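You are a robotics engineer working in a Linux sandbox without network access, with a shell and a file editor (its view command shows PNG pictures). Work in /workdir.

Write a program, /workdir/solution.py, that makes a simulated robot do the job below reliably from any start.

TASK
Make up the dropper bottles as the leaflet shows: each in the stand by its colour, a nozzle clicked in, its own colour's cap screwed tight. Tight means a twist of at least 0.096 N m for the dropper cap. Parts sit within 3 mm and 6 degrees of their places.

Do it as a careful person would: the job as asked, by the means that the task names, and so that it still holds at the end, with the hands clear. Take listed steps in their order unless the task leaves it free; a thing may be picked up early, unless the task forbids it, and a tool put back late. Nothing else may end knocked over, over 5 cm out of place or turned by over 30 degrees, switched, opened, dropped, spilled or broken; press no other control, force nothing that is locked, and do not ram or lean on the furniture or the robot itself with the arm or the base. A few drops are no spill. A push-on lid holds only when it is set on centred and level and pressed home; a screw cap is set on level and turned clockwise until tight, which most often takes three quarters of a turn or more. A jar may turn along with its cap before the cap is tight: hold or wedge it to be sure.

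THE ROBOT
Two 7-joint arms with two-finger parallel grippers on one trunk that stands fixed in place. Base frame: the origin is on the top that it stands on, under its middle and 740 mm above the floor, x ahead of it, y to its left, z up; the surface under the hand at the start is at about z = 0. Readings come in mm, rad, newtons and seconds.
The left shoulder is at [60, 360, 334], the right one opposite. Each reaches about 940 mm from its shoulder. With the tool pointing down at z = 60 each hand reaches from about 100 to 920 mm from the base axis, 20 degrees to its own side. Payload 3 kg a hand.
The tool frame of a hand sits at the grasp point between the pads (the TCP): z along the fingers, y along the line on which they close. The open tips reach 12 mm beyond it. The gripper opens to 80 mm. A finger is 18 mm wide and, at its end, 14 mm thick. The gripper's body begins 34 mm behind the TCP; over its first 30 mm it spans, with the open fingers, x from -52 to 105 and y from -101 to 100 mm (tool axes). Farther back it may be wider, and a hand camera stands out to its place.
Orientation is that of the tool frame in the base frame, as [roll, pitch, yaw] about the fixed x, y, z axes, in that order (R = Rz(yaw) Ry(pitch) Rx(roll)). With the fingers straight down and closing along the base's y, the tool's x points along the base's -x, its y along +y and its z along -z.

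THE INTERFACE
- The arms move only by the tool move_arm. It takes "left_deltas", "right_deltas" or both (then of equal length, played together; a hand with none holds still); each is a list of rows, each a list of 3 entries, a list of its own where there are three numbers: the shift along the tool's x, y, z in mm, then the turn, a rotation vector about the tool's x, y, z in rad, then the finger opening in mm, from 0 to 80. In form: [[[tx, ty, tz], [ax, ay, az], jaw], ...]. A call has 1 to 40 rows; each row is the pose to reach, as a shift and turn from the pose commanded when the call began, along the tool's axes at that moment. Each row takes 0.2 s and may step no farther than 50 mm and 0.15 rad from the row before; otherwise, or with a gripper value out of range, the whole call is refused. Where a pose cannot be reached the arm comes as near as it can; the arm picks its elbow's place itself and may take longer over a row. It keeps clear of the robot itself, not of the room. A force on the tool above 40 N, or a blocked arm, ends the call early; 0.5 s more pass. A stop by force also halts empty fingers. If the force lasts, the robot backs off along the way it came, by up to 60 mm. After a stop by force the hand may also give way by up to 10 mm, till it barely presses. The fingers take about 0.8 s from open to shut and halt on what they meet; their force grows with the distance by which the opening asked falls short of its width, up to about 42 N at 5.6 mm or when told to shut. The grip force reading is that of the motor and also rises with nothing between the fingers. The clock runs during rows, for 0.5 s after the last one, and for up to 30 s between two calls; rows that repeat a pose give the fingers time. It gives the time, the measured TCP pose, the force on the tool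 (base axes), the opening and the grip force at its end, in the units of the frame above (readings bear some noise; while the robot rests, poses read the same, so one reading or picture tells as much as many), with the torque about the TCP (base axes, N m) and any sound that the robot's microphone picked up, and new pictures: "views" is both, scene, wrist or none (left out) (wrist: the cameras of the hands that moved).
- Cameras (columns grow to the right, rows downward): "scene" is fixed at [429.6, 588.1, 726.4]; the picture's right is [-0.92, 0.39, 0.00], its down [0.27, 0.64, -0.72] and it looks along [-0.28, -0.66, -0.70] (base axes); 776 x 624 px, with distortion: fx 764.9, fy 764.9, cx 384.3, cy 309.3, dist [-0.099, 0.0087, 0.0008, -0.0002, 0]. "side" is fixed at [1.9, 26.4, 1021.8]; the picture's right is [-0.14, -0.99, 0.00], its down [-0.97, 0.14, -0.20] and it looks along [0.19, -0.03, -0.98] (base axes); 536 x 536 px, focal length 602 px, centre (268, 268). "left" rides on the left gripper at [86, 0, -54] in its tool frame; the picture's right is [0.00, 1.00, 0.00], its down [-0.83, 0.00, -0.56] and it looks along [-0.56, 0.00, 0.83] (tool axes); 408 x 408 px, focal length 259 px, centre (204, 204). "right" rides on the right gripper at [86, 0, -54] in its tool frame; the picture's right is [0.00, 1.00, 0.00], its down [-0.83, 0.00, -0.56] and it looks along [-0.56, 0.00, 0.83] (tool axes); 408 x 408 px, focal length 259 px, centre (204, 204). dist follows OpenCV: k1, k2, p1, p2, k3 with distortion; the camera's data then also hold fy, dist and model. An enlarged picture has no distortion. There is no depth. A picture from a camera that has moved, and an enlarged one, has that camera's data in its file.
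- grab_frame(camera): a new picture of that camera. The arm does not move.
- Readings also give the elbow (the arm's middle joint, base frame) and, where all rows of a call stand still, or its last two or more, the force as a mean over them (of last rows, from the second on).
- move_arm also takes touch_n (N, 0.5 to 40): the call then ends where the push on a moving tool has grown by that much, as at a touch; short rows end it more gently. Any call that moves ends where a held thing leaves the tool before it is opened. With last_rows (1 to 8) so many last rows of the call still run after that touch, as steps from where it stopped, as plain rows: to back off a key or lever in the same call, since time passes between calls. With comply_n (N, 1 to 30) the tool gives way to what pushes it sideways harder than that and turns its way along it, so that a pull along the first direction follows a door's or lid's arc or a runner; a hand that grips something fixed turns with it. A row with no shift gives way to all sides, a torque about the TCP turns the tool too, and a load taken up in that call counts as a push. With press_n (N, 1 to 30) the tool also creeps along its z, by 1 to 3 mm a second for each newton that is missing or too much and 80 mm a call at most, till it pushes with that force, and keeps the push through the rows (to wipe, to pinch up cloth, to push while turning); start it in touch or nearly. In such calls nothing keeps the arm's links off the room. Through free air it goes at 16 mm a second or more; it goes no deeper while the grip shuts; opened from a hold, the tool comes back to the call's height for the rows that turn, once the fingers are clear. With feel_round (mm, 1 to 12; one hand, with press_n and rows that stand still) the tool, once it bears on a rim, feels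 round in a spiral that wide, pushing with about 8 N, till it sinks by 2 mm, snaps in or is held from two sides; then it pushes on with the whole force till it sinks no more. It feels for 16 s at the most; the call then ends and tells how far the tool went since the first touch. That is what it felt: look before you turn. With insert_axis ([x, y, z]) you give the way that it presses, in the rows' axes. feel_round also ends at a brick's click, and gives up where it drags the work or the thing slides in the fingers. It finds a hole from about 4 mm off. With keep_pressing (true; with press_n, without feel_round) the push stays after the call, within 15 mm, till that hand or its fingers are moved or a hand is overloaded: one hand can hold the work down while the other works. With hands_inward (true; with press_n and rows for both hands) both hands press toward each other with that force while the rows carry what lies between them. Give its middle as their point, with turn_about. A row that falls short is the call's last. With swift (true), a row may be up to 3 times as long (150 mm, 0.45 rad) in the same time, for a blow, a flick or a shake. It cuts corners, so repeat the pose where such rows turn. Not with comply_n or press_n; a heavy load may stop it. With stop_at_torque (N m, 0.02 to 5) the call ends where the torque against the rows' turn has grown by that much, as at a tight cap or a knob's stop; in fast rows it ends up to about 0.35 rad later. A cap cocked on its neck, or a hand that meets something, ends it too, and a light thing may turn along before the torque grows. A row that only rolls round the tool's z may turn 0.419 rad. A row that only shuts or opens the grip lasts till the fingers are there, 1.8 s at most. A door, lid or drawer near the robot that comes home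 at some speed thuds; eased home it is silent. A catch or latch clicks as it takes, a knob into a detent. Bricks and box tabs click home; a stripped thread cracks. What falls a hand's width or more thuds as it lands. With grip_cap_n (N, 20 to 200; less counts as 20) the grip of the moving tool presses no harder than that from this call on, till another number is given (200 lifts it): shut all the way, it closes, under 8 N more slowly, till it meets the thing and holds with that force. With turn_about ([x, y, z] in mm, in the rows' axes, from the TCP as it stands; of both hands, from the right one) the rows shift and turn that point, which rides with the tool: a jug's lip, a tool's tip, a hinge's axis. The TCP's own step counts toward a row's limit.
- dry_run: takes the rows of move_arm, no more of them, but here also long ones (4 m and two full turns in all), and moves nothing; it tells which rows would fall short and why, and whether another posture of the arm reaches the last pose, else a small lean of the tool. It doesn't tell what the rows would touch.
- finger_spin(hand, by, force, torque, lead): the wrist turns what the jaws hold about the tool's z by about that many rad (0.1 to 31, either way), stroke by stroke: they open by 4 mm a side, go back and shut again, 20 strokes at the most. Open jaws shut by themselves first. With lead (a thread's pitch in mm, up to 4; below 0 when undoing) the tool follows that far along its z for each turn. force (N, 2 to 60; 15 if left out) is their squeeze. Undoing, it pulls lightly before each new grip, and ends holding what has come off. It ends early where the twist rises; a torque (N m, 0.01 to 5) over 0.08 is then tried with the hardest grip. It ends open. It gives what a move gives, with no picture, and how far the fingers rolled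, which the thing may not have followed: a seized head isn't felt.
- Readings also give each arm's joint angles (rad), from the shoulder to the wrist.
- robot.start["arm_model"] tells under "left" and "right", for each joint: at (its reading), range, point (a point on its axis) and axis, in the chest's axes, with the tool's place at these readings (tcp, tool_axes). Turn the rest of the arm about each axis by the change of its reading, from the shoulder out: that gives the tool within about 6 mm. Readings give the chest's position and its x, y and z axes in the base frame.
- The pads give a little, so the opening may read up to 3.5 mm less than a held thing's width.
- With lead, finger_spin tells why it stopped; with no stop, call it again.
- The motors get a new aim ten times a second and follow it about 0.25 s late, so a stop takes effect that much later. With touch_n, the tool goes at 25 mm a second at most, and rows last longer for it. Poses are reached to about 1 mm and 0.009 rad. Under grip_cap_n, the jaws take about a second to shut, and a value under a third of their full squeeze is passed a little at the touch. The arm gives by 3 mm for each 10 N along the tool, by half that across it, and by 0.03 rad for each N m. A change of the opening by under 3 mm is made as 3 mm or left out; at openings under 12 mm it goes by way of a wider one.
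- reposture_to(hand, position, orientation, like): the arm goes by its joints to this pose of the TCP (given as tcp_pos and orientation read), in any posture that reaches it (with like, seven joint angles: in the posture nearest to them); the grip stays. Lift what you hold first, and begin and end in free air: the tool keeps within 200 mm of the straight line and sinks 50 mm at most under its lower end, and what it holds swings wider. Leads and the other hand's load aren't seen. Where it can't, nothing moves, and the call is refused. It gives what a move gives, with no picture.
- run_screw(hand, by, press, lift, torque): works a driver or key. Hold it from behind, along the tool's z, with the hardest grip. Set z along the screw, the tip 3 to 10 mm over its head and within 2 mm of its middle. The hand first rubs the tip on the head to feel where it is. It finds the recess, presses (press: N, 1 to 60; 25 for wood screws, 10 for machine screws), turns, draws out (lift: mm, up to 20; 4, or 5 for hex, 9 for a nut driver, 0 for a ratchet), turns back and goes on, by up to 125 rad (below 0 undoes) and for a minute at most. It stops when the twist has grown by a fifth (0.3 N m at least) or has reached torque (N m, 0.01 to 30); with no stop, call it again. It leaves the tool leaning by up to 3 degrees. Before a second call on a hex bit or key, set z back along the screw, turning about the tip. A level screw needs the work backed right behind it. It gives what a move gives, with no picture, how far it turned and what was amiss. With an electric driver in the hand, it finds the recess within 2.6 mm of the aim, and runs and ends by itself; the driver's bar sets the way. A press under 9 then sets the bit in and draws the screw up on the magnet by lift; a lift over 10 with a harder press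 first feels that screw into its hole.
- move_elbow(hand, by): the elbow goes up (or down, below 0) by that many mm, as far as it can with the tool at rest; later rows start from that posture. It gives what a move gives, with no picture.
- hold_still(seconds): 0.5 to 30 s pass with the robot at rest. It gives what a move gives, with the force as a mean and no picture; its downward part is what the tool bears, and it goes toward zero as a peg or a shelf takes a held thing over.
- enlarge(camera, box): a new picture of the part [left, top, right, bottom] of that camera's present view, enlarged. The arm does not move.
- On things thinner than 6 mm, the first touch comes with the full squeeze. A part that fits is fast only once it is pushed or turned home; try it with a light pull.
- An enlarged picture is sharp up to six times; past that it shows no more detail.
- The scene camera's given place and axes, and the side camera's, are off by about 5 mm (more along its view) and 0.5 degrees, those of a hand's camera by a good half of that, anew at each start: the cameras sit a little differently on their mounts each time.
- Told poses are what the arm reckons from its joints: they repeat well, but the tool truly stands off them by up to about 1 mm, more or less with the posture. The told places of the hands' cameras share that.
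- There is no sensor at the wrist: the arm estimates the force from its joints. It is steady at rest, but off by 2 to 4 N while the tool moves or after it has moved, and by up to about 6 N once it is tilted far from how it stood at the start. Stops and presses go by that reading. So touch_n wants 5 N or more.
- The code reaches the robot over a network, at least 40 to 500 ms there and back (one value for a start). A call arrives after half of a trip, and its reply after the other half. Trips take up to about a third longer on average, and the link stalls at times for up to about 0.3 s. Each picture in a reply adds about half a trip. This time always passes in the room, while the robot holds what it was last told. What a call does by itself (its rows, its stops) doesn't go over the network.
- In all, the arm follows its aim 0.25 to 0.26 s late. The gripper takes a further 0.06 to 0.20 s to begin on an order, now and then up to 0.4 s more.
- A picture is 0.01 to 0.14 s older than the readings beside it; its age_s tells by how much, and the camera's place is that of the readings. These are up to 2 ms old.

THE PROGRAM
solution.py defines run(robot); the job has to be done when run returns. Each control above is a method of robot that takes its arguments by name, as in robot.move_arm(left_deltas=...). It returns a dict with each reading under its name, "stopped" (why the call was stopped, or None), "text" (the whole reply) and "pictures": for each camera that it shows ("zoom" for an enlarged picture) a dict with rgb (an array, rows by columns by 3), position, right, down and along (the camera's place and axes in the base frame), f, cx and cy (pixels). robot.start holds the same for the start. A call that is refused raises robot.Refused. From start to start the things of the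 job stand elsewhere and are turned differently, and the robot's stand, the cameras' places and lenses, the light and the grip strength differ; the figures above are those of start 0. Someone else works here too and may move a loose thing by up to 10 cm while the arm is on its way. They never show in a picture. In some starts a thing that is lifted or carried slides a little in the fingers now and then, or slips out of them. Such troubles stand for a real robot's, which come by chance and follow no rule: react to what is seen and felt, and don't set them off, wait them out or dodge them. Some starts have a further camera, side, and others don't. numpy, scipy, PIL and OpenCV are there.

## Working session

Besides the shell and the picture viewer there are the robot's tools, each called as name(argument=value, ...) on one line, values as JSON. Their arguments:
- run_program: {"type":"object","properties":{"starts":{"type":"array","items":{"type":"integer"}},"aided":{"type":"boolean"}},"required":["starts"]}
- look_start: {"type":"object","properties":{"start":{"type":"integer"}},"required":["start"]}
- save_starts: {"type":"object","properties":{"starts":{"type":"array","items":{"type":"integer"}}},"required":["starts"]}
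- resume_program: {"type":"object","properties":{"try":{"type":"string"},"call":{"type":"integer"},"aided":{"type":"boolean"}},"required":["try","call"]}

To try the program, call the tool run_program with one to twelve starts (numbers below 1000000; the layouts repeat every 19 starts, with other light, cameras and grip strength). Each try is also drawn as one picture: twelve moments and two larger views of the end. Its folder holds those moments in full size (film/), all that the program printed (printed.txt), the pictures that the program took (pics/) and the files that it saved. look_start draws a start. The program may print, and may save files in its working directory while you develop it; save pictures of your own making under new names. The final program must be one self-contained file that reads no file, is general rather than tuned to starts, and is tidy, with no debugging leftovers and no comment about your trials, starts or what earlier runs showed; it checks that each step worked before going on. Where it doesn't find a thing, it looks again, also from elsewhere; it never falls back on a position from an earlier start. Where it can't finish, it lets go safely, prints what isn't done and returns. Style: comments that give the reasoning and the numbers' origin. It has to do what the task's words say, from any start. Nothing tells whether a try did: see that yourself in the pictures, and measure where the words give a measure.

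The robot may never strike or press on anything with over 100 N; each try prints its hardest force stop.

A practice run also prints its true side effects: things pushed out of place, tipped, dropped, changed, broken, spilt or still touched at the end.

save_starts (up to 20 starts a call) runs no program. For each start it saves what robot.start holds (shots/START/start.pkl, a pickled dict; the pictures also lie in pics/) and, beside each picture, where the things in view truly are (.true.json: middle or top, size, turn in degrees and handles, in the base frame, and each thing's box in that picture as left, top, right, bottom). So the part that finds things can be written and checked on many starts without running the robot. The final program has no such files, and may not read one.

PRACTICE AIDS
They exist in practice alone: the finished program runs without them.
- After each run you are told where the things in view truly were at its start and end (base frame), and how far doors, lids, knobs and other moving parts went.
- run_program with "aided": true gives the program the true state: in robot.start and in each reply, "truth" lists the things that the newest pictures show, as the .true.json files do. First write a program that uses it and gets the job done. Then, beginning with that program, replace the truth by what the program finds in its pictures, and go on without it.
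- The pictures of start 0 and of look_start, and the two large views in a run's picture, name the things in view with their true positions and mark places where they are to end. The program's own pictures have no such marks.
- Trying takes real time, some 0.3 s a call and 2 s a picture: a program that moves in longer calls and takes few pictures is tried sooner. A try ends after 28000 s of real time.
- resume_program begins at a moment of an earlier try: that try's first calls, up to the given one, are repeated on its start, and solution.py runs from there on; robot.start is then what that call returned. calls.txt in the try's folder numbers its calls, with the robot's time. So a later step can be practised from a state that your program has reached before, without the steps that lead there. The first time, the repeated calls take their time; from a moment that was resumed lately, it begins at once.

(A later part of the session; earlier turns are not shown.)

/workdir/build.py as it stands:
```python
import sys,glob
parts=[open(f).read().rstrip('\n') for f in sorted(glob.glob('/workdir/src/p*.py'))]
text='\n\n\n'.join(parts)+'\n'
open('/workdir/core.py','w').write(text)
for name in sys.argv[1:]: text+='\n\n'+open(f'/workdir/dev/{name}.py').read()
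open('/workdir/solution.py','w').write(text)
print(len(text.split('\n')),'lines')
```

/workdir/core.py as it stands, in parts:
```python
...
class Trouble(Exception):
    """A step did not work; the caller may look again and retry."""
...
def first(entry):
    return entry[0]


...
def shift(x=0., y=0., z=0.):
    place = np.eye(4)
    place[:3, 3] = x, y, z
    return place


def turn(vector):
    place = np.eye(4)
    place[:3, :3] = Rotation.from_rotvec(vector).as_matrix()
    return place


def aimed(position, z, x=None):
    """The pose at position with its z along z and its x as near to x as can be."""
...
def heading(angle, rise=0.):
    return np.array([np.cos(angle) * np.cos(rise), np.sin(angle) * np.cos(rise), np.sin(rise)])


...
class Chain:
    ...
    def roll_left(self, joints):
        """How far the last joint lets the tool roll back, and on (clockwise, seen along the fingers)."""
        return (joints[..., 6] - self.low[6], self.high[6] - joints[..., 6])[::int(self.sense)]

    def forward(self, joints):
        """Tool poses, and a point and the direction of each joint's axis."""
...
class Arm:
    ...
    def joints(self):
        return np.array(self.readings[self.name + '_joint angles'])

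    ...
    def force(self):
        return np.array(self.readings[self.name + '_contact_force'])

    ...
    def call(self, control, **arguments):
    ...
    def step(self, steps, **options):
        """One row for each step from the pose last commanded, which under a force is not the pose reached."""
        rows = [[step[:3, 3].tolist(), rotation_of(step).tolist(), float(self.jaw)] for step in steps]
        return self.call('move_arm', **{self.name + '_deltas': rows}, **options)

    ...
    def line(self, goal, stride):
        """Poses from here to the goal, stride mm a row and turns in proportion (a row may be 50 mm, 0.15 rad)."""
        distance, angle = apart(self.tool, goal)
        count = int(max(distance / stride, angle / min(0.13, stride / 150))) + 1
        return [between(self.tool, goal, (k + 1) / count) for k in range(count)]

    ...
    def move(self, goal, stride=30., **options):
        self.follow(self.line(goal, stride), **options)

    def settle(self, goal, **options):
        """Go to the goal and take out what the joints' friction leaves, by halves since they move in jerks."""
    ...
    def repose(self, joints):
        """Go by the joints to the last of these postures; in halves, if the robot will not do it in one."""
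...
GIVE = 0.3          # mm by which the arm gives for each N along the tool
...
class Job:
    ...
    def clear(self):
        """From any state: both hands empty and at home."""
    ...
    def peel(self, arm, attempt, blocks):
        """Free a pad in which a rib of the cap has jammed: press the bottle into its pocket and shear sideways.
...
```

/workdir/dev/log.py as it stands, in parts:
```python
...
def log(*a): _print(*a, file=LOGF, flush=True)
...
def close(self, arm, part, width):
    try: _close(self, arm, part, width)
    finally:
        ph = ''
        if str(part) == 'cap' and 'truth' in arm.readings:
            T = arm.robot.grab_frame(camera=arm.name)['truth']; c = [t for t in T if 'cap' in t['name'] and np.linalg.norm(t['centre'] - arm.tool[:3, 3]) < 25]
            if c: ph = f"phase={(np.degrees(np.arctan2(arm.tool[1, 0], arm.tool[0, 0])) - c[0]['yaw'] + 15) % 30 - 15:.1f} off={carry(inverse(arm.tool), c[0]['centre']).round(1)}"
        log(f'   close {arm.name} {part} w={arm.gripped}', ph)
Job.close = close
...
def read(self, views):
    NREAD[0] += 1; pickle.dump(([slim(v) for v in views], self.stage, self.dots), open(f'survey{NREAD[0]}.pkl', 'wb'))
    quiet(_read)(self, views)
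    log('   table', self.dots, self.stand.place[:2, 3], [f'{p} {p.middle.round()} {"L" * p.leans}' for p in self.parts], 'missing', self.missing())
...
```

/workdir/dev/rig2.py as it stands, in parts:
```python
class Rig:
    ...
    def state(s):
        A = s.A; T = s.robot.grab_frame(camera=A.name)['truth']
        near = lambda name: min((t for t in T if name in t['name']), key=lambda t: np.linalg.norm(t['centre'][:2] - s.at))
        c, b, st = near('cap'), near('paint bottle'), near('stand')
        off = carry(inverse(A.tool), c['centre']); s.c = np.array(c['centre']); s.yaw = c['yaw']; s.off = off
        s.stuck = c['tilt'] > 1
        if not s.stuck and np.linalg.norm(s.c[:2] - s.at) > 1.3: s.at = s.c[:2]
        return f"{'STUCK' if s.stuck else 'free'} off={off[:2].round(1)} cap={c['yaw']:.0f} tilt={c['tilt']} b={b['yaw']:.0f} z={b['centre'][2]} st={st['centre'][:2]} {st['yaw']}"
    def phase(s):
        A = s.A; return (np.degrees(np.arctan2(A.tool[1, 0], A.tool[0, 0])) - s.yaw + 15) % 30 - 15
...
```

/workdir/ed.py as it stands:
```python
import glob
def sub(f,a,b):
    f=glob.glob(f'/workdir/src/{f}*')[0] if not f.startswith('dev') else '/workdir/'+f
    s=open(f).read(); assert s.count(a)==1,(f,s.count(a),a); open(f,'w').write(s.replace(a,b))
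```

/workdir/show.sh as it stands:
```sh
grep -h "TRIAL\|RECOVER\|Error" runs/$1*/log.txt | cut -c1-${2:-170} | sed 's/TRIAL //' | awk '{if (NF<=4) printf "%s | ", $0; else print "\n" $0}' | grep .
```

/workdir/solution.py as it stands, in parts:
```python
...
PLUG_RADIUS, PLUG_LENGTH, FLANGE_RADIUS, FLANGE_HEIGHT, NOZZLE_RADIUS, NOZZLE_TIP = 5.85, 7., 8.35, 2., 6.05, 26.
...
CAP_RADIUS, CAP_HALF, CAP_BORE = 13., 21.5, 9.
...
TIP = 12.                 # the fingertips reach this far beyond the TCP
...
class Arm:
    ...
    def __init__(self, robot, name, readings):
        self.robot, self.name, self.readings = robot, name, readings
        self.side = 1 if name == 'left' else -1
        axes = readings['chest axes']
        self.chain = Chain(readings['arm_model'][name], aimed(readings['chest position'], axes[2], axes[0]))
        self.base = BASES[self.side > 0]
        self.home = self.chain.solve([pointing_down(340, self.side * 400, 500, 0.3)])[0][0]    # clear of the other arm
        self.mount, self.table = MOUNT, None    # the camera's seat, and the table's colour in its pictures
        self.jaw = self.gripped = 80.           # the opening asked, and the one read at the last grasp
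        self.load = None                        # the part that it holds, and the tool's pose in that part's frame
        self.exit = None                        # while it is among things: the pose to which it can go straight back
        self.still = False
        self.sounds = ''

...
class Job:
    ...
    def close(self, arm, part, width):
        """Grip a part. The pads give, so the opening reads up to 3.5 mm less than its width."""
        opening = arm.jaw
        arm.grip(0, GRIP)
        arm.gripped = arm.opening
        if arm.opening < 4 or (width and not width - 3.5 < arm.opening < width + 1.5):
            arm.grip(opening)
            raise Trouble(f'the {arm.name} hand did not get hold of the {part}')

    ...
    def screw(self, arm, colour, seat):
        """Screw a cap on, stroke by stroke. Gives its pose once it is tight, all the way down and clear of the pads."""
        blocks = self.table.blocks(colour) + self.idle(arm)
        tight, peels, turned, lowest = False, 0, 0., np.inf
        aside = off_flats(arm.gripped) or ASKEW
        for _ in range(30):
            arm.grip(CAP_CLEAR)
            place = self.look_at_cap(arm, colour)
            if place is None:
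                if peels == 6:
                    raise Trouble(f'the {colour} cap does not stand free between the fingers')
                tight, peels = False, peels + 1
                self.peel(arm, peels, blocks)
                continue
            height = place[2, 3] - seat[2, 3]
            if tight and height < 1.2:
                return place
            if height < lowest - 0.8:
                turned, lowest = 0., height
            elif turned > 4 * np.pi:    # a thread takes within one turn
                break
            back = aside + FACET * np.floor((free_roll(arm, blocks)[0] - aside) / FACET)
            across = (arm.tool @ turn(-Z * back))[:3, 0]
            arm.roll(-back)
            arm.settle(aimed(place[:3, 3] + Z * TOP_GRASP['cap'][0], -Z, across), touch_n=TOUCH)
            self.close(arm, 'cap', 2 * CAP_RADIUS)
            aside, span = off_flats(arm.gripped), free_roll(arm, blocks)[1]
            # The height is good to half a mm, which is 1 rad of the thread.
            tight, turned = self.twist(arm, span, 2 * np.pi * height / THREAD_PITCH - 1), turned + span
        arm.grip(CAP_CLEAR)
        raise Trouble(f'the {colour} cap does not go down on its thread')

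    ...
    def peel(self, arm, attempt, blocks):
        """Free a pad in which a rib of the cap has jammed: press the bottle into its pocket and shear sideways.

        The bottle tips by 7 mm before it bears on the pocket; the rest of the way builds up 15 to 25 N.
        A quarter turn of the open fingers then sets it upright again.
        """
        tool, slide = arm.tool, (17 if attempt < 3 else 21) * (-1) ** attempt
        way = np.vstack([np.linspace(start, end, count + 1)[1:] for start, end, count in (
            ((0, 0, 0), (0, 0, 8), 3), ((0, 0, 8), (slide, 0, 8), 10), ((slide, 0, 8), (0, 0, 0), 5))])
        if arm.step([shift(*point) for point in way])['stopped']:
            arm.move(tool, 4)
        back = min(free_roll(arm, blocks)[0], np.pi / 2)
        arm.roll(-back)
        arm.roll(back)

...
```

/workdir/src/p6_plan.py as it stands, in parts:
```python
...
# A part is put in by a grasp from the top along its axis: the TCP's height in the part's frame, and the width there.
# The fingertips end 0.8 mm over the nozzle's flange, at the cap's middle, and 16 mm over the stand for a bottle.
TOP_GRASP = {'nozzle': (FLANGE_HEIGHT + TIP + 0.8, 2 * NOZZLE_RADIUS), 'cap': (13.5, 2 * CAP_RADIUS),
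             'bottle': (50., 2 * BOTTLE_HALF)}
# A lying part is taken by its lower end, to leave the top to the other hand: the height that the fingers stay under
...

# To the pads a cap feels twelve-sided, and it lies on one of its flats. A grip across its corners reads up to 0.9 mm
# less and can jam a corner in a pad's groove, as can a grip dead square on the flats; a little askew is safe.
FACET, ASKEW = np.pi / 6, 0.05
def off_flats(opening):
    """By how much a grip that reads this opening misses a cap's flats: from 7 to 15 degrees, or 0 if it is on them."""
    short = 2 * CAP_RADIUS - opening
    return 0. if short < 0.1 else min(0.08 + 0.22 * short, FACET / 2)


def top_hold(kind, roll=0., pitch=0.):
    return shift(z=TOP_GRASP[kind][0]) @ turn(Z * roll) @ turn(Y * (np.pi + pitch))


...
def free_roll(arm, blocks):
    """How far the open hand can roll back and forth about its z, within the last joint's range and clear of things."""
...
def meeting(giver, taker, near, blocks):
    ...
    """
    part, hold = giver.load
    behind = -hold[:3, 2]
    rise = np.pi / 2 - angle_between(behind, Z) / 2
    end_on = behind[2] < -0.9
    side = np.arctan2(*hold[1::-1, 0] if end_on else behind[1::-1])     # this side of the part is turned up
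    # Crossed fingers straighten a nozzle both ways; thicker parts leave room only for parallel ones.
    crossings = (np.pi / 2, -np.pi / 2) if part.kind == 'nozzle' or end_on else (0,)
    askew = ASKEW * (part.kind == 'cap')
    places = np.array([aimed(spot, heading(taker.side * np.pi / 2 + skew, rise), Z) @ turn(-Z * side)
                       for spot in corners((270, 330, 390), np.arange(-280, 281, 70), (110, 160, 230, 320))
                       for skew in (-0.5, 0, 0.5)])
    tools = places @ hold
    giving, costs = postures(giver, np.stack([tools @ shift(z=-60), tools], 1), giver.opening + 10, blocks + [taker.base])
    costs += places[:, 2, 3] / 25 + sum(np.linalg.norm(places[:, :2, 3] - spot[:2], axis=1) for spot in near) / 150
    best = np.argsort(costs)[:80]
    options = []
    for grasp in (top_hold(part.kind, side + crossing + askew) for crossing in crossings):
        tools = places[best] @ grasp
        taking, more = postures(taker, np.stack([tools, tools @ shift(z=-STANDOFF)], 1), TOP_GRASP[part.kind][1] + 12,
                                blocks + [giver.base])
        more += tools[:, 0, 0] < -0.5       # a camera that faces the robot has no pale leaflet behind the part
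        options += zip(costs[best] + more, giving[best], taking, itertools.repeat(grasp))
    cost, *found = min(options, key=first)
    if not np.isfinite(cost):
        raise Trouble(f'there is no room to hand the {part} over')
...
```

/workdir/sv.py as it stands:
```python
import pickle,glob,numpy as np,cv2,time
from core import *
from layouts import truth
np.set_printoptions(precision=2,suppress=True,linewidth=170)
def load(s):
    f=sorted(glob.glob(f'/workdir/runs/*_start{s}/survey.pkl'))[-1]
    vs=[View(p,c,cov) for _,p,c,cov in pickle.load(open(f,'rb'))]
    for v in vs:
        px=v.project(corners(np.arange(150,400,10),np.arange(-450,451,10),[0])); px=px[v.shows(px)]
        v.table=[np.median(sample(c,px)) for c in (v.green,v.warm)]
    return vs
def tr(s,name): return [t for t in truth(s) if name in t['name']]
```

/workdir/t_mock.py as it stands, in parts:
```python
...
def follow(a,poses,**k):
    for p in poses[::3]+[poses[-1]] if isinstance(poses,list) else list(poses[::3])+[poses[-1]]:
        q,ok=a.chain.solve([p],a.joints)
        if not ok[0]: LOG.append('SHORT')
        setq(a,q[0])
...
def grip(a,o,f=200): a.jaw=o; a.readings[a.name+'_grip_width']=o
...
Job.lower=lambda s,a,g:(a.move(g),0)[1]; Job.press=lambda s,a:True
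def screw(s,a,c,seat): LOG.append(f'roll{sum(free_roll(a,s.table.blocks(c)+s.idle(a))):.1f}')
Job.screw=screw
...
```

View /workdir/runs/033_start2/scene276.jpg

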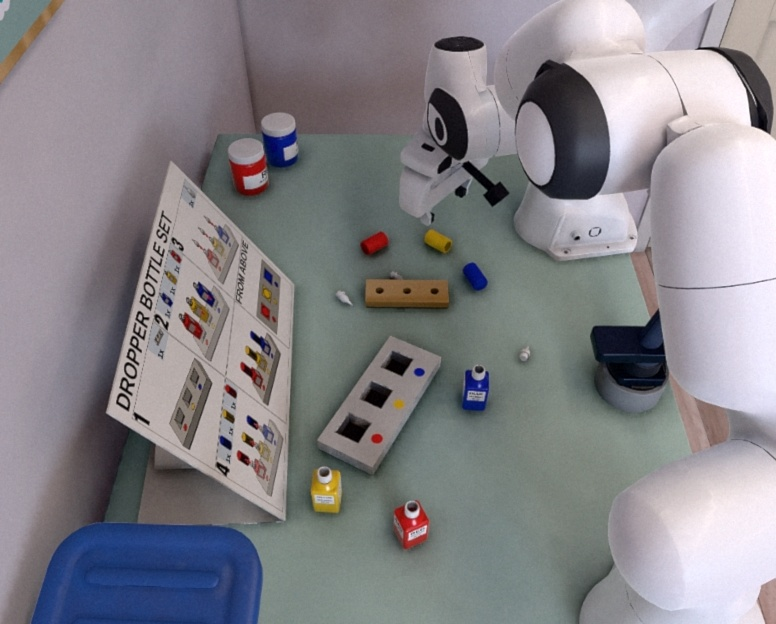

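```bash
cd /workdir && cat > /tmp/e.py <<'EOF'
from ed import sub
sub('p4', '''    def repose(self, joints):
        """Go by the joints to the last of these postures; in halves, if the robot will not do it in one."""
        tool = self.chain.forward(joints[-1:])[0][0]
        try:
            reply = self.call('reposture_to', hand=self.name, position=tool[:3, 3].tolist(), like=joints[-1].tolist(),
                              orientation=Rotation.from_matrix(tool[:3, :3]).as_euler('xyz').tolist())
        except Changed:
            if len(joints) < 6:
                raise
            for half in np.array_split(joints, 2):
                self.repose(half)
            return
''', '''    def repose(self, joints):
        """Go by the joints to the last of these postures; in halves, if the robot will not do it in one.

        Near the other arm it may refuse even a short way. Then rows do it, in which it moves its elbow aside.
        """
        tools = self.chain.forward(joints)[0]
        try:
            reply = self.call('reposture_to', hand=self.name, like=joints[-1].tolist(),
                              position=tools[-1, :3, 3].tolist(),
                              orientation=Rotation.from_matrix(tools[-1, :3, :3]).as_euler('xyz').tolist())
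        except Changed:
            if len(joints) < 12:
                self.follow(self.line(tools[0], 30) + list(tools[1:]))
            else:
                for half in np.array_split(joints, 2):
                    self.repose(half)
            return
''')
sub('p7', '''        """The ways in which either arm can take a part, cheapest first. What has failed before costs more."""
''', '''        """The ways in which either arm can take a part, cheapest first. What has failed costs more, twice is out."""
''')
sub('p7', '''                found.append(way._replace(cost=way.cost + 3 * sum(far < 10 and angle < 0.3 for far, angle in gaps)))
''', '''                failed = sum(far < 10 and angle < 0.3 for far, angle in gaps)
                if failed < 2:
                    found.append(way._replace(cost=way.cost + 3 * failed))
''')
sub('p7', '''        raise Trouble(f'there is no way to take the {due[0]}')
''', '''        self.failures.clear()
        raise Trouble(f'there is no way to take the {due[0]}')
''')
EOF
PYTHONPATH=. python /tmp/e.py
sed -i "s/LOG.append(f'roll{sum(free_roll(a,s.table.blocks(c)+s.idle(a))):.1f}')/LOG.append(f'roll{sum(free_roll(a,s.table.blocks(c)+s.idle(a))):.1f}'); return seat/" t_mock.py
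cat > dev/e1.py <<'EOF'
def run(robot):
    s = Rig(robot, at=(300.6, -12.4), jaw=40); A = s.A; s.state(); rng = np.random.default_rng(2)
    for x in (5.5, -5.5, 4.2, 6.8):
        for ph in (0, -5, -10, 15, 10, 5, -9, -11):
            want = np.radians(s.yaw + 300 + ph); now = np.arctan2(A.tool[1, 0], A.tool[0, 0])
            want = now + (want - now + np.pi/12) % (np.pi/6) - np.pi/12
            A.settle(aimed((*s.at, s.c[2] + 13.5), -Z, heading(want)) @ shift(x)); p = s.phase()
            A.grip(0, 34); w = A.opening; s.state(); o = s.off[0]; p2 = s.phase(); A.grip(36); t = s.state()
            log('TRIAL', f'{x}/{o:.1f}', f'{p:.0f}/{p2:.0f}', w, t if s.stuck else '')
            if s.stuck and not any(s.peel(sl, 0) for sl in (12, -12, 17, -17, 21, -21)): return
EOF
python build.py log rig2 e1
```

```text
2066 lines
```

resume_program(try="020_start1", call=664, aided=true)

```text
start 1: the program ran to its end; ended at 1179 s after 428 calls; force stops 0; side effects: none; picture: runs/034_start1/film.png
truly, at the start (base frame, mm): bottle stand middle [350.0, 29.0, 13.0], turned 48.0 degrees; paint bottle middle [245.0, 188.0, 39.0], turned -118.0 degrees; paint bottle middle [421.0, 212.0, 39.0], turned 36.0 degrees; paint bottle middle [121.0, 53.0, 39.0], turned 84.0 degrees; dropper nozzle middle [203.0, -149.0, 6.0], turned -25.0 degrees; dropper cap middle [411.0, -350.0, 13.0], turned -57.0 degrees; dropper nozzle middle [296.0, -118.0, 6.0], turned -177.0 degrees; dropper cap middle [141.0, -183.0, 13.0], turned 129.0 degrees; dropper nozzle middle [413.0, -217.0, 6.0], turned 133.0 degrees; dropper cap middle [222.0, -266.0, 13.0], turned -81.0 degrees; dropper leaflet middle [587.0, -85.0, 133.0], turned -85.0 degrees; box lid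 middle [595.0, 460.0, 147.0], turned -90.0 degrees; paint pot middle [630.0, -470.0, 44.0], turned -93.0 degrees; nozzle holder middle [330.0, -175.0, 8.0], turned -90.0 degrees; paint pot middle [580.0, -560.0, 44.0], turned -66.0 degrees; storage box middle [595.0, 460.0, 76.0], turned -90.0 degrees
truly, at the end (base frame, mm): bottle stand middle [350.0, 27.0, 13.0], turned 49.0 degrees; paint bottle middle [301.0, -15.0, 43.0], turned -41.0 degrees; paint bottle middle [344.0, 34.0, 43.0], turned 49.0 degrees; paint bottle middle [385.0, 81.0, 43.0], turned 139.0 degrees; dropper nozzle middle [344.0, 34.0, 92.0], turned 168.0 degrees; dropper cap middle [301.0, -15.0, 91.0], turned -105.0 degrees; dropper cap middle [141.0, -183.0, 13.0], turned 129.0 degrees; dropper cap middle [222.0, -278.0, 13.0], turned 55.0 degrees; nozzle holder middle [330.0, -175.0, 8.0], turned -90.0 degrees; dropper leaflet middle [587.0, -85.0, 133.0], turned -85.0 degrees
```

```bash
cd /workdir && ls runs | tail -2; sh show.sh 034
```

```text
033_start2
034_start1
5.5/-6.0 0/0 26.0  | 5.5/-6.1 -5/-5 25.8  | 5.5/-5.7 -10/-11 25.3  | 5.5/-6.2 -15/-15 25.1  | 5.5/-5.6 10/10 25.3  | 5.5/-5.4 5/5 25.8  | 5.5/-5.8 -9/-9 25.5  | 
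5.5/-5.8 -11/-11 25.3 STUCK off=[-5.7 -3.8] cap=-104 tilt=3 b=-41 z=44.0 st=[350.0, 29.0] 48.0
RECOVER 12 0 1/-1/0.1 1/0/0.1 2/-0/-0.1 2/0/0.0 1/-1/-0.0 2/-1/-0.1 free off=[-6.1  0.5] cap=-104 tilt=0 b=-41 z=43.0 st=[350.0, 29.0] 48.0
-5.5/5.3 0/0 25.5 STUCK off=[6.3 4.4] cap=-104 tilt=3 b=-42 z=44.0 st=[350.0, 29.0] 48.0
RECOVER 12 0 1/-1/0.0 5/19/0.0 8/21/-0.1 3/17/0.0 2/18/0.0 1/1/0.0 STUCK off=[5.2 4. ] cap=-104 tilt=3 b=-42 z=44.0 st=[350.0, 28.0] 48.0
RECOVER -12 0 1/1/0.1 4/20/0.1 11/25/0.0 5/24/0.1 2/0/-0.0 2/-0/-0.0 STUCK off=[-3.7  3.2] cap=-105 tilt=7 b=-42 z=45.0 st=[350.0, 28.0] 48.0
RECOVER 17 0 3/1/0.1 2/2/0.2 2/0/0.0 2/0/0.1 3/-0/0.1 2/-1/0.0 free off=[ 6.  -0.3] cap=-105 tilt=0 b=-42 z=43.0 st=[350.0, 28.0] 48.0
-5.5/6.3 -5/-6 25.3  | -5.5/5.4 -10/-11 25.3  | 
-5.5/5.7 15/15 25.1 STUCK off=[6.  4.9] cap=-104 tilt=4 b=-42 z=44.0 st=[350.0, 28.0] 48.0
RECOVER 12 0 2/-1/0.1 1/-0/0.2 1/-1/0.2 2/-2/0.1 3/-1/0.1 2/-1/-0.0 free off=[ 5.7 -0.3] cap=-104 tilt=0 b=-42 z=43.0 st=[350.0, 28.0] 48.0
-5.5/6.0 10/11 25.3  | 
-5.5/6.2 5/5 25.5 STUCK off=[5.8 4.3] cap=-105 tilt=3 b=-42 z=44.0 st=[350.0, 28.0] 48.0
RECOVER 12 0 2/1/0.1 4/20/0.1 3/21/0.1 3/20/0.2 3/18/0.2 1/0/0.2 STUCK off=[6.  4.2] cap=-105 tilt=4 b=-42 z=44.0 st=[350.0, 28.0] 48.0
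RECOVER -12 0 1/2/0.2 3/19/0.2 1/-0/0.1 1/0/0.1 0/-1/0.1 1/-2/0.0 free off=[ 6.  -1.1] cap=-105 tilt=0 b=-42 z=43.0 st=[350.0, 28.0] 48.0
-5.5/6.0 -9/-9 25.5  | -5.5/5.3 -11/-11 25.3  | 4.2/-4.0 -0/0 26.0  | 4.2/-3.3 -5/-5 26.0  | 4.2/-4.0 -10/-10 25.5  | 4.2/-4.1 15/15 25.1  | 4.2/-4.1 10/10 25.5  | 4.2/-3.7 5/5 25.8  | 4.2/-3.8 -9/-9 25.5  | 4.2/-3.7 -11/-11 25.3  | 6.8/-6.1 -0/-0 25.8  | 
6.8/-7.0 -5/-5 25.3 STUCK off=[-7.7  4.6] cap=-105 tilt=4 b=-42 z=44.0 st=[350.0, 28.0] 48.0
RECOVER 12 0 2/-0/0.1 3/16/0.1 4/17/0.0 7/14/0.0 2/17/0.2 2/1/0.2 STUCK off=[-7.2  4.3] cap=-105 tilt=4 b=-42 z=44.0 st=[350.0, 28.0] 48.0
RECOVER -12 0 1/-0/0.2 3/16/0.2 2/-1/0.2 2/-0/0.1 1/0/0.1 2/-1/-0.1 free off=[-7.1  0.1] cap=-105 tilt=0 b=-42 z=43.0 st=[350.0, 28.0] 48.0
6.8/-6.6 -10/-10 25.3  | 
6.8/-6.4 15/15 24.8 STUCK off=[-7.1  4.4] cap=-105 tilt=4 b=-42 z=44.0 st=[350.0, 28.0] 48.0
RECOVER 12 0 2/-0/0.0 6/20/0.0 10/16/0.1 10/18/0.2 7/20/0.2 4/-0/0.1 STUCK off=[-6.3  4.3] cap=-105 tilt=4 b=-42 z=44.0 st=[350.0, 28.0] 48.0
RECOVER -12 0 4/-1/0.1 8/20/0.1 23/23/0.1 17/22/0.1 1/18/0.1 2/1/0.0 STUCK off=[-6.3  4.5] cap=-106 tilt=3 b=-42 z=44.0 st=[350.0, 27.0] 49.0
RECOVER 17 0 2/0/0.1 3/18/0.1 2/0/0.1 2/0/0.1 2/0/0.1 2/-1/-0.0 free off=[-8.8 -0.6] cap=-105 tilt=0 b=-41 z=43.0 st=[350.0, 27.0] 49.0
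6.8/-6.7 10/11 25.3  | 6.8/-6.0 5/4 25.8  | 6.8/-5.5 -9/-8 25.3  | 6.8/-6.8 -11/-12 25.3  | 
```

```bash
cd /workdir && ls runs | tail -2 && grep -c "twice is out" src/p7_job.py && grep -c "moves its elbow aside" src/p4_arm.py && cat > dev/e1.py <<'EOF'
def run(robot):
    s = Rig(robot, at=(300.6, -12.4), jaw=40); A = s.A; s.state(); rng = np.random.default_rng(2)
    for z in (31.5, 29.5, 27, 23, 18, 6, 0, -5, -8):
        for ph in (0, 15, -8, 8, 0, 15):
            want = np.radians(s.yaw + 300 + ph); now = np.arctan2(A.tool[1, 0], A.tool[0, 0])
            want = now + (want - now + np.pi/12) % (np.pi/6) - np.pi/12
            A.settle(aimed((*s.at, s.c[2] + z), -Z, heading(want))); p = s.phase()
            A.grip(0, 34); w = A.opening; A.grip(36); t = s.state()
            log('TRIAL', f'{z}', f'{p:.0f}', w, t if s.stuck else '')
            if s.stuck and not any(s.peel(sl, 0) for sl in (12, -12, 17, -17, 21, -21)): return
EOF
python build.py log rig2 e1
```

```text
033_start2
034_start1
1
1
2066 lines
```

resume_program(try="020_start1", call=664, aided=true)

```text
start 1: the program ran to its end; ended at 1274 s after 513 calls; force stops 0; side effects: none; picture: runs/035_start1/film.png
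truly, at the start (base frame, mm): bottle stand middle [350.0, 29.0, 13.0], turned 48.0 degrees; paint bottle middle [245.0, 188.0, 39.0], turned -118.0 degrees; paint bottle middle [421.0, 212.0, 39.0], turned 36.0 degrees; paint bottle middle [121.0, 53.0, 39.0], turned 84.0 degrees; dropper nozzle middle [203.0, -149.0, 6.0], turned -25.0 degrees; dropper cap middle [411.0, -350.0, 13.0], turned -57.0 degrees; dropper nozzle middle [296.0, -118.0, 6.0], turned -177.0 degrees; dropper cap middle [141.0, -183.0, 13.0], turned 129.0 degrees; dropper nozzle middle [413.0, -217.0, 6.0], turned 133.0 degrees; dropper cap middle [222.0, -266.0, 13.0], turned -81.0 degrees; dropper leaflet middle [587.0, -85.0, 133.0], turned -85.0 degrees; box lid middle [595.0, 460.0, 147.0], turned -90.0 degrees; paint pot middle [630.0, -470.0, 44.0], turned -93.0 degrees; nozzle holder middle [330.0, -175.0, 8.0], turned -90.0 degrees; paint pot middle [580.0, -560.0, 44.0], turned -66.0 degrees; storage box middle [595.0, 460.0, 76.0], turned -90.0 degrees
truly, at the end (base frame, mm): bottle stand middle [350.0, 29.0, 13.0], turned 48.0 degrees; paint bottle middle [301.0, -12.0, 43.0], turned -41.0 degrees; paint bottle middle [344.0, 35.0, 43.0], turned 48.0 degrees; paint bottle middle [386.0, 82.0, 43.0], turned 138.0 degrees; dropper nozzle middle [344.0, 35.0, 92.0], turned 168.0 degrees; dropper cap middle [301.0, -12.0, 91.0], turned -106.0 degrees; dropper cap middle [141.0, -183.0, 13.0], turned 129.0 degrees; dropper nozzle middle [386.0, 83.0, 92.0], turned -56.0 degrees; dropper cap middle [222.0, -278.0, 13.0], turned 55.0 degrees; nozzle holder middle [330.0, -175.0, 8.0], turned -90.0 degrees; dropper leaflet middle [587.0, -85.0, 133.0], turned -85.0 degrees
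```

```bash
cd /workdir; sh show.sh 035
```

```text
31.5 0 24.4  | 31.5 -15 23.9  | 31.5 -8 24.2  | 31.5 8 24.2  | 31.5 -0 24.4  | 31.5 15 23.9  | 29.5 0 24.8  | 29.5 -15 24.4  | 29.5 -8 24.6  | 29.5 8 24.6  | 29.5 0 24.8  | 29.5 15 24.4  | 27 -0 25.1  | 27 15 24.6  | 27 -8 24.8  | 27 8 24.6  | 27 -0 25.1  | 27 -15 24.6  | 23 -0 25.3  | 23 15 24.6  | 23 -8 25.1  | 23 8 24.8  | 23 -0 25.3  | 23 -15 24.6  | 18 0 25.3  | 18 15 24.8  | 18 -8 25.3  | 18 8 25.1  | 18 -0 25.3  | 18 15 24.8  | 6 0 26.0  | 6 15 25.1  | 6 -8 25.8  | 6 8 25.8  | 6 0 26.0  | 6 15 25.1  | 0 -0 26.0  | 0 -15 25.1  | 0 -8 25.8  | 0 8 25.8  | 0 0 26.0  | 0 15 25.1  | -5 -0 26.0  | -5 -15 25.1  | -5 -8 25.8  | -5 8 25.8  | -5 -0 26.0  | -5 15 25.1  | -8 -0 26.0  | -8 -15 25.1  | -8 -8 25.8  | -8 8 25.8  | -8 -0 26.0  | -8 -15 25.1  | 
```

```bash
cd /workdir && cat > dev/e1.py <<'EOF'
def run(robot):
    s = Rig(robot, at=(300.6, -12.4), jaw=40); A = s.A; s.state(); rng = np.random.default_rng(2); a0 = np.arctan2(A.tool[1, 0], A.tool[0, 0])
    log('TRIAL', A.joints[6], A.chain.roll_left(A.joints))
    for z in (20, 4, 17.5, 22.5, 13.5):
        for k in range(24 if z != 13.5 else 10):
            want = a0 + rng.uniform(-.26, .26) + (0 if k % 2 else -1.2)
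            A.move(aimed((*s.at, s.c[2] + z + rng.uniform(-.7, .7)), -Z, heading(want)) @ shift(*rng.uniform(-.7, .7, 2)), 20); p = s.phase()
            A.grip(0, 32 if k % 2 else 20); w = A.opening
            if k % 2: r = A.step([turn(Z*a) for a in np.r_[0, 0, 0, np.arange(1, 8)*.15, 1.05 + np.arange(1, 20)*.04]], stop_at_torque=.3, press_n=16)
            else: r = A.step([turn(-Z*a) for a in np.r_[0, 0, 0, np.arange(1, 9)*.15]], press_n=8)
            A.step([shift(z=-GIVE * max(A.force[2], 0))])
            A.grip(36); t = s.state()
            log('TRIAL', f'{z}', f'{p:.0f}', f"{w}{'T' if r['stopped'] else ''}/{s.c[2]}", t if s.stuck else '')
            if s.stuck and not any(s.peel(sl, 0) for sl in (12, -12, 17, -17, 21, -21)): return
EOF
python build.py log rig2 e1
```

```text
2070 lines
```

resume_program(try="020_start1", call=664, aided=true)

```text
start 1: the program ran to its end; ended at 1883 s after 854 calls; force stops 1, the hardest at 40 N; side effects: none; picture: runs/036_start1/film.png
truly, at the start (base frame, mm): bottle stand middle [350.0, 29.0, 13.0], turned 48.0 degrees; paint bottle middle [245.0, 188.0, 39.0], turned -118.0 degrees; paint bottle middle [421.0, 212.0, 39.0], turned 36.0 degrees; paint bottle middle [121.0, 53.0, 39.0], turned 84.0 degrees; dropper nozzle middle [203.0, -149.0, 6.0], turned -25.0 degrees; dropper cap middle [411.0, -350.0, 13.0], turned -57.0 degrees; dropper nozzle middle [296.0, -118.0, 6.0], turned -177.0 degrees; dropper cap middle [141.0, -183.0, 13.0], turned 129.0 degrees; dropper nozzle middle [413.0, -217.0, 6.0], turned 133.0 degrees; dropper cap middle [222.0, -266.0, 13.0], turned -81.0 degrees; dropper leaflet middle [587.0, -85.0, 133.0], turned -85.0 degrees; box lid middle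 [595.0, 460.0, 147.0], turned -90.0 degrees; paint pot middle [630.0, -470.0, 44.0], turned -93.0 degrees; nozzle holder middle [330.0, -175.0, 8.0], turned -90.0 degrees; paint pot middle [580.0, -560.0, 44.0], turned -66.0 degrees; storage box middle [595.0, 460.0, 76.0], turned -90.0 degrees
truly, at the end (base frame, mm): bottle stand middle [353.0, 27.0, 13.0], turned 49.0 degrees; paint bottle middle [303.0, -15.0, 43.0], turned -41.0 degrees; paint bottle middle [347.0, 33.0, 43.0], turned 49.0 degrees; paint bottle middle [388.0, 81.0, 43.0], turned 139.0 degrees; dropper nozzle middle [347.0, 33.0, 92.0], turned 168.0 degrees; dropper cap middle [303.0, -15.0, 90.0], turned 162.0 degrees; dropper cap middle [141.0, -183.0, 13.0], turned 129.0 degrees; dropper cap middle [222.0, -278.0, 13.0], turned 55.0 degrees; nozzle holder middle [330.0, -175.0, 8.0], turned -90.0 degrees; dropper leaflet middle [587.0, -85.0, 133.0], turned -85.0 degrees
```

```bash
cd /workdir; sh show.sh 036
```

```text
1.384 (np.float64(0.6929400000000001), np.float64(5.03174)) | 20 -13 24.8/91.0  | 20 -4 25.3/91.0  | 20 -9 25.3/91.0  | 20 -7 25.3/90.0  | 20 12 25.1/91.0  | 20 -4 25.3/90.0  | 20 -9 25.3/91.0  | 20 14 24.8T/90.0  | 20 4 25.5/90.0  | 20 13 24.8T/90.0  | 20 4 25.5/91.0  | 20 10 25.1T/90.0  | 20 -13 24.8/91.0  | 20 11 24.8T/90.0  | 20 4 25.5/90.0  | 20 3 25.3T/90.0  | 20 13 24.8/91.0  | 20 -1 25.3T/90.0  | 20 9 25.3/91.0  | 20 -8 25.1T/90.0  | 20 -15 24.8/91.0  | 20 -15 24.8T/90.0  | 20 -13 24.8/91.0  | 20 -7 25.3T/90.0  | 4 -0 26.0/91.0  | 4 -2 26.0T/90.0  | 4 13 25.3/91.0  | 4 5 26.0T/90.0  | 4 -2 26.0/91.0  | 4 9 25.8T/90.0  | 4 12 25.3/91.0  | 4 -5 26.0T/90.0  | 4 1 26.0/91.0  | 4 7 25.8T/90.0  | 4 6 25.8/91.0  | 4 -12 25.3T/90.0  | 4 -9 25.8/91.0  | 4 -11 25.5T/90.0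  | 4 3 26.0/91.0  | 4 -2 26.0T/90.0  | 4 11 25.5/91.0  | 4 5 26.0T/90.0  | 4 -15 25.3/91.0  | 4 -6 26.0T/90.0  | 4 -1 26.0/91.0  | 4 6 26.0T/90.0  | 4 -14 25.3/91.0  | 4 8 25.8T/90.0  | 17.5 7 25.5/91.0  | 17.5 -6 25.3T/90.0  | 17.5 10 25.3/91.0  | 17.5 -6 25.3T/90.0  | 17.5 5 25.5/90.0  | 17.5 -13 24.8T/90.0  | 17.5 11 25.1/91.0  | 17.5 2 25.3T/90.0  | 17.5 7 25.3/91.0  | 17.5 -7 25.3T/90.0  | 17.5 -0 26.0/91.0  | 17.5 13 24.8T/90.0  | 17.5 3 25.5/90.0  | 17.5 2 25.3T/90.0  | 17.5 11 25.3/91.0  | 17.5 2 25.3T/90.0  | 17.5 -8 25.3/91.0  | 17.5 -5 25.3T/90.0  | 17.5 -5 25.5/91.0  | 17.5 6 26.0T/90.0  | 17.5 2 25.5/91.0  | 17.5 -7 25.3T/90.0  | 17.5 -8 25.3/91.0  | 17.5 -13 24.8T/90.0  | 22.5 -5 25.3/91.0  | 22.5 6 25.1T/90.0  | 22.5 -11 25.1/91.0  | 22.5 -6 25.3T/90.0  | 22.5 12 24.8/91.0  | 22.5 5 25.3T/90.0  | 22.5 1 25.5/90.0  | 22.5 -8 25.1T/90.0  | 22.5 8 25.3/91.0  | 22.5 -8 25.1T/90.0  | 22.5 4 25.3/90.0  | 22.5 -9 24.8T/90.0  | 22.5 -12 24.8/91.0  | 22.5 -3 25.3T/90.0  | 22.5 -9 25.1/91.0  | 22.5 9 24.8T/90.0  | 22.5 -10 25.1/91.0  | 22.5 -9 25.1T/90.0  | 22.5 10 25.1/91.0  | 22.5 8 25.1T/90.0  | 22.5 13 24.8/91.0  | 22.5 -6 25.1T/90.0  | 22.5 10 25.1/91.0  | 22.5 13 24.6T/90.0  | 13.5 14 25.3/91.0  | 13.5 1 26.0T/90.0  | 13.5 9 25.8/91.0  | 13.5 6 26.0T/90.0  | 13.5 5 26.0/91.0  | 13.5 -1 26.0T/90.0  | 13.5 14 25.1/91.0  | 13.5 -14 25.3T/90.0  | 13.5 4 26.0/91.0  | 
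13.5 -10 25.5T/91.0 STUCK off=[ 1.9 -3.6] cap=160 tilt=3 b=-43 z=44.0 st=[353.0, 27.0] 49.0
RECOVER 12 0 2/0/0.2 7/21/0.2 2/-1/0.1 STOP free off=[10.9 -4.9] cap=162 tilt=0 b=-41 z=43.0 st=[353.0, 27.0] 49.0
```

```bash
cd /workdir && cat > /tmp/e.py <<'EOF'
from ed import sub
sub('p6', '''# The fingertips end 0.8 mm over the nozzle's flange, at the cap's middle, and 16 mm over the stand for a bottle.
TOP_GRASP = {'nozzle': (FLANGE_HEIGHT + TIP + 0.8, 2 * NOZZLE_RADIUS), 'cap': (13.5, 2 * CAP_RADIUS),
''', '''# The fingertips end 0.8 mm over the nozzle's flange, and 16 mm over the stand for a bottle. A cap's top edge is kept
# well within the pads, 1.5 mm behind the TCP: near their upper end, 8 mm behind it, the edge can catch on a pad.
TOP_GRASP = {'nozzle': (FLANGE_HEIGHT + TIP + 0.8, 2 * NOZZLE_RADIUS), 'cap': (CAP_HALF - 1.5, 2 * CAP_RADIUS),
''')
s = open('src/p6_plan.py').read()
a, b = s.index('# To the pads a cap feels twelve-sided'), s.index('def top_hold')
open('src/p6_plan.py', 'w').write(s[:a] + s[b:])
sub('p6', '''    askew = ASKEW * (part.kind == 'cap')
''', '')
sub('p6', 'side + crossing + askew', 'side + crossing')
sub('p7', '''        aside = off_flats(arm.gripped) or ASKEW
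''', '')
sub('p7', '''            back = aside + FACET * np.floor((free_roll(arm, blocks)[0] - aside) / FACET)
''', '''            back = free_roll(arm, blocks)[0]
''')
sub('p7', '''            aside, span = off_flats(arm.gripped), free_roll(arm, blocks)[1]
''', '''            span = free_roll(arm, blocks)[1]
''')
sub('p7', '''        arm.gripped = arm.opening
''', '')
sub('p7', 'Free a pad in which a rib of the cap has jammed: press', 'Free a pad on which the cap has caught: press')
sub('p4', '''        self.jaw = self.gripped = 80.           # the opening asked, and the one read at the last grasp
''', '''        self.jaw = 80.                          # the opening asked
''')
EOF
PYTHONPATH=. python /tmp/e.py; sed -i 's/w={arm.gripped}/w={arm.opening}/' dev/log.py; python build.py log; grep -n "gripped\|ASKEW\|FACET\|off_flats" solution.py; python t_mock.py q 1 2 9; cat brief.py
```

```text
2006 lines
== 1 ok 24 
   nozzle[ 297. -118.] l:move/18/1.8 >>>>PUT[ 300. -360.] 
   blue cap[ 222. -266.] l:move/43/3.8 >>>PUT[ 220. -280.] 
== 2 ok 26 
   nozzle[ 343. -211.] l:move/25/3.3 >>>>PUT[220. -80.] 
   nozzle[149. -57.] l:move/31/2.9 >>>>PUT[ 460. -240.] 
== 9 ok 25 
   nozzle[ 424. -108.] l:move/18/2.3 >>>>>PUT[340. 320.] 
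   nozzle[ 345. -139.] l:move/31/7.0 >>>>>>PUT[ 340. -360.] 
import sys,re,glob
for d in sorted(sum((glob.glob(f'/workdir/runs/{a}*') for a in sys.argv[2:]),[])):
    try: L=open(d+'/log.txt').read().split('\n')
    except OSError: continue
    mode=sys.argv[1]; print('==',d.split('/')[-1]); out=''
    for l in L:
        if l.startswith('      '):
            if 'thud' in l or 'leant' in l or 'crack' in l: out+=' {'+' '.join(re.findall(r'thud|crack|leant[^\']*',l))+'}'
            continue
        if l.startswith('TAKE'): m=re.search(r't=(\d+) real=\d+ (.*?) at.*leans=(\w+) (\w+) (\w+) open=(\d+) cost=(\S+)',l); out+=f"\n{m[1]} {m[2]} {m[4][0]} {m[5]}{' L' if m[3]=='True' else ''} c{m[7]}"
        elif l.startswith('!!!'): out+='\n  '+l[:130]
        elif l.startswith('SURVEY'): out+='\n  SURVEY'
        elif l.startswith('   table'): out+=' missing'+l.split('missing')[1]
        elif l.startswith('   close') and ('cap' in l or mode=='v'): out+=' w'+l.split('w=')[1].strip().replace('phase=','p').split(' off')[0]
        elif l.startswith('   twist'): m=re.search(r'turned=(\S+) w=(\S+) -> (\w+)',l); out+=f" T{m[1]}{'!' if m[3]=='True' else ''}"
        elif l.startswith('   look_at_cap'): out+=' z'+re.search(r'at=\[.*?([-\d.]+)\s*\]',l).group(1)[:4]+'m'+re.search(r'match=0?([\d.]+)',l).group(1)
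        elif l.startswith(('PEEL','PUT_DOWN','RESUME')): out+=' '+l.split()[0]
        elif l.startswith(('END','Traceback')) or 'Error' in l: out+='\n'+l[:150]
        elif 'match=' in l and float(re.search(r'match=([\d.]+)',l).group(1))<.55: out+=' ('+' '.join(l.split()[:4]).replace('measure_','').replace('match=','')+')'
    print(out.strip('\n'))
```

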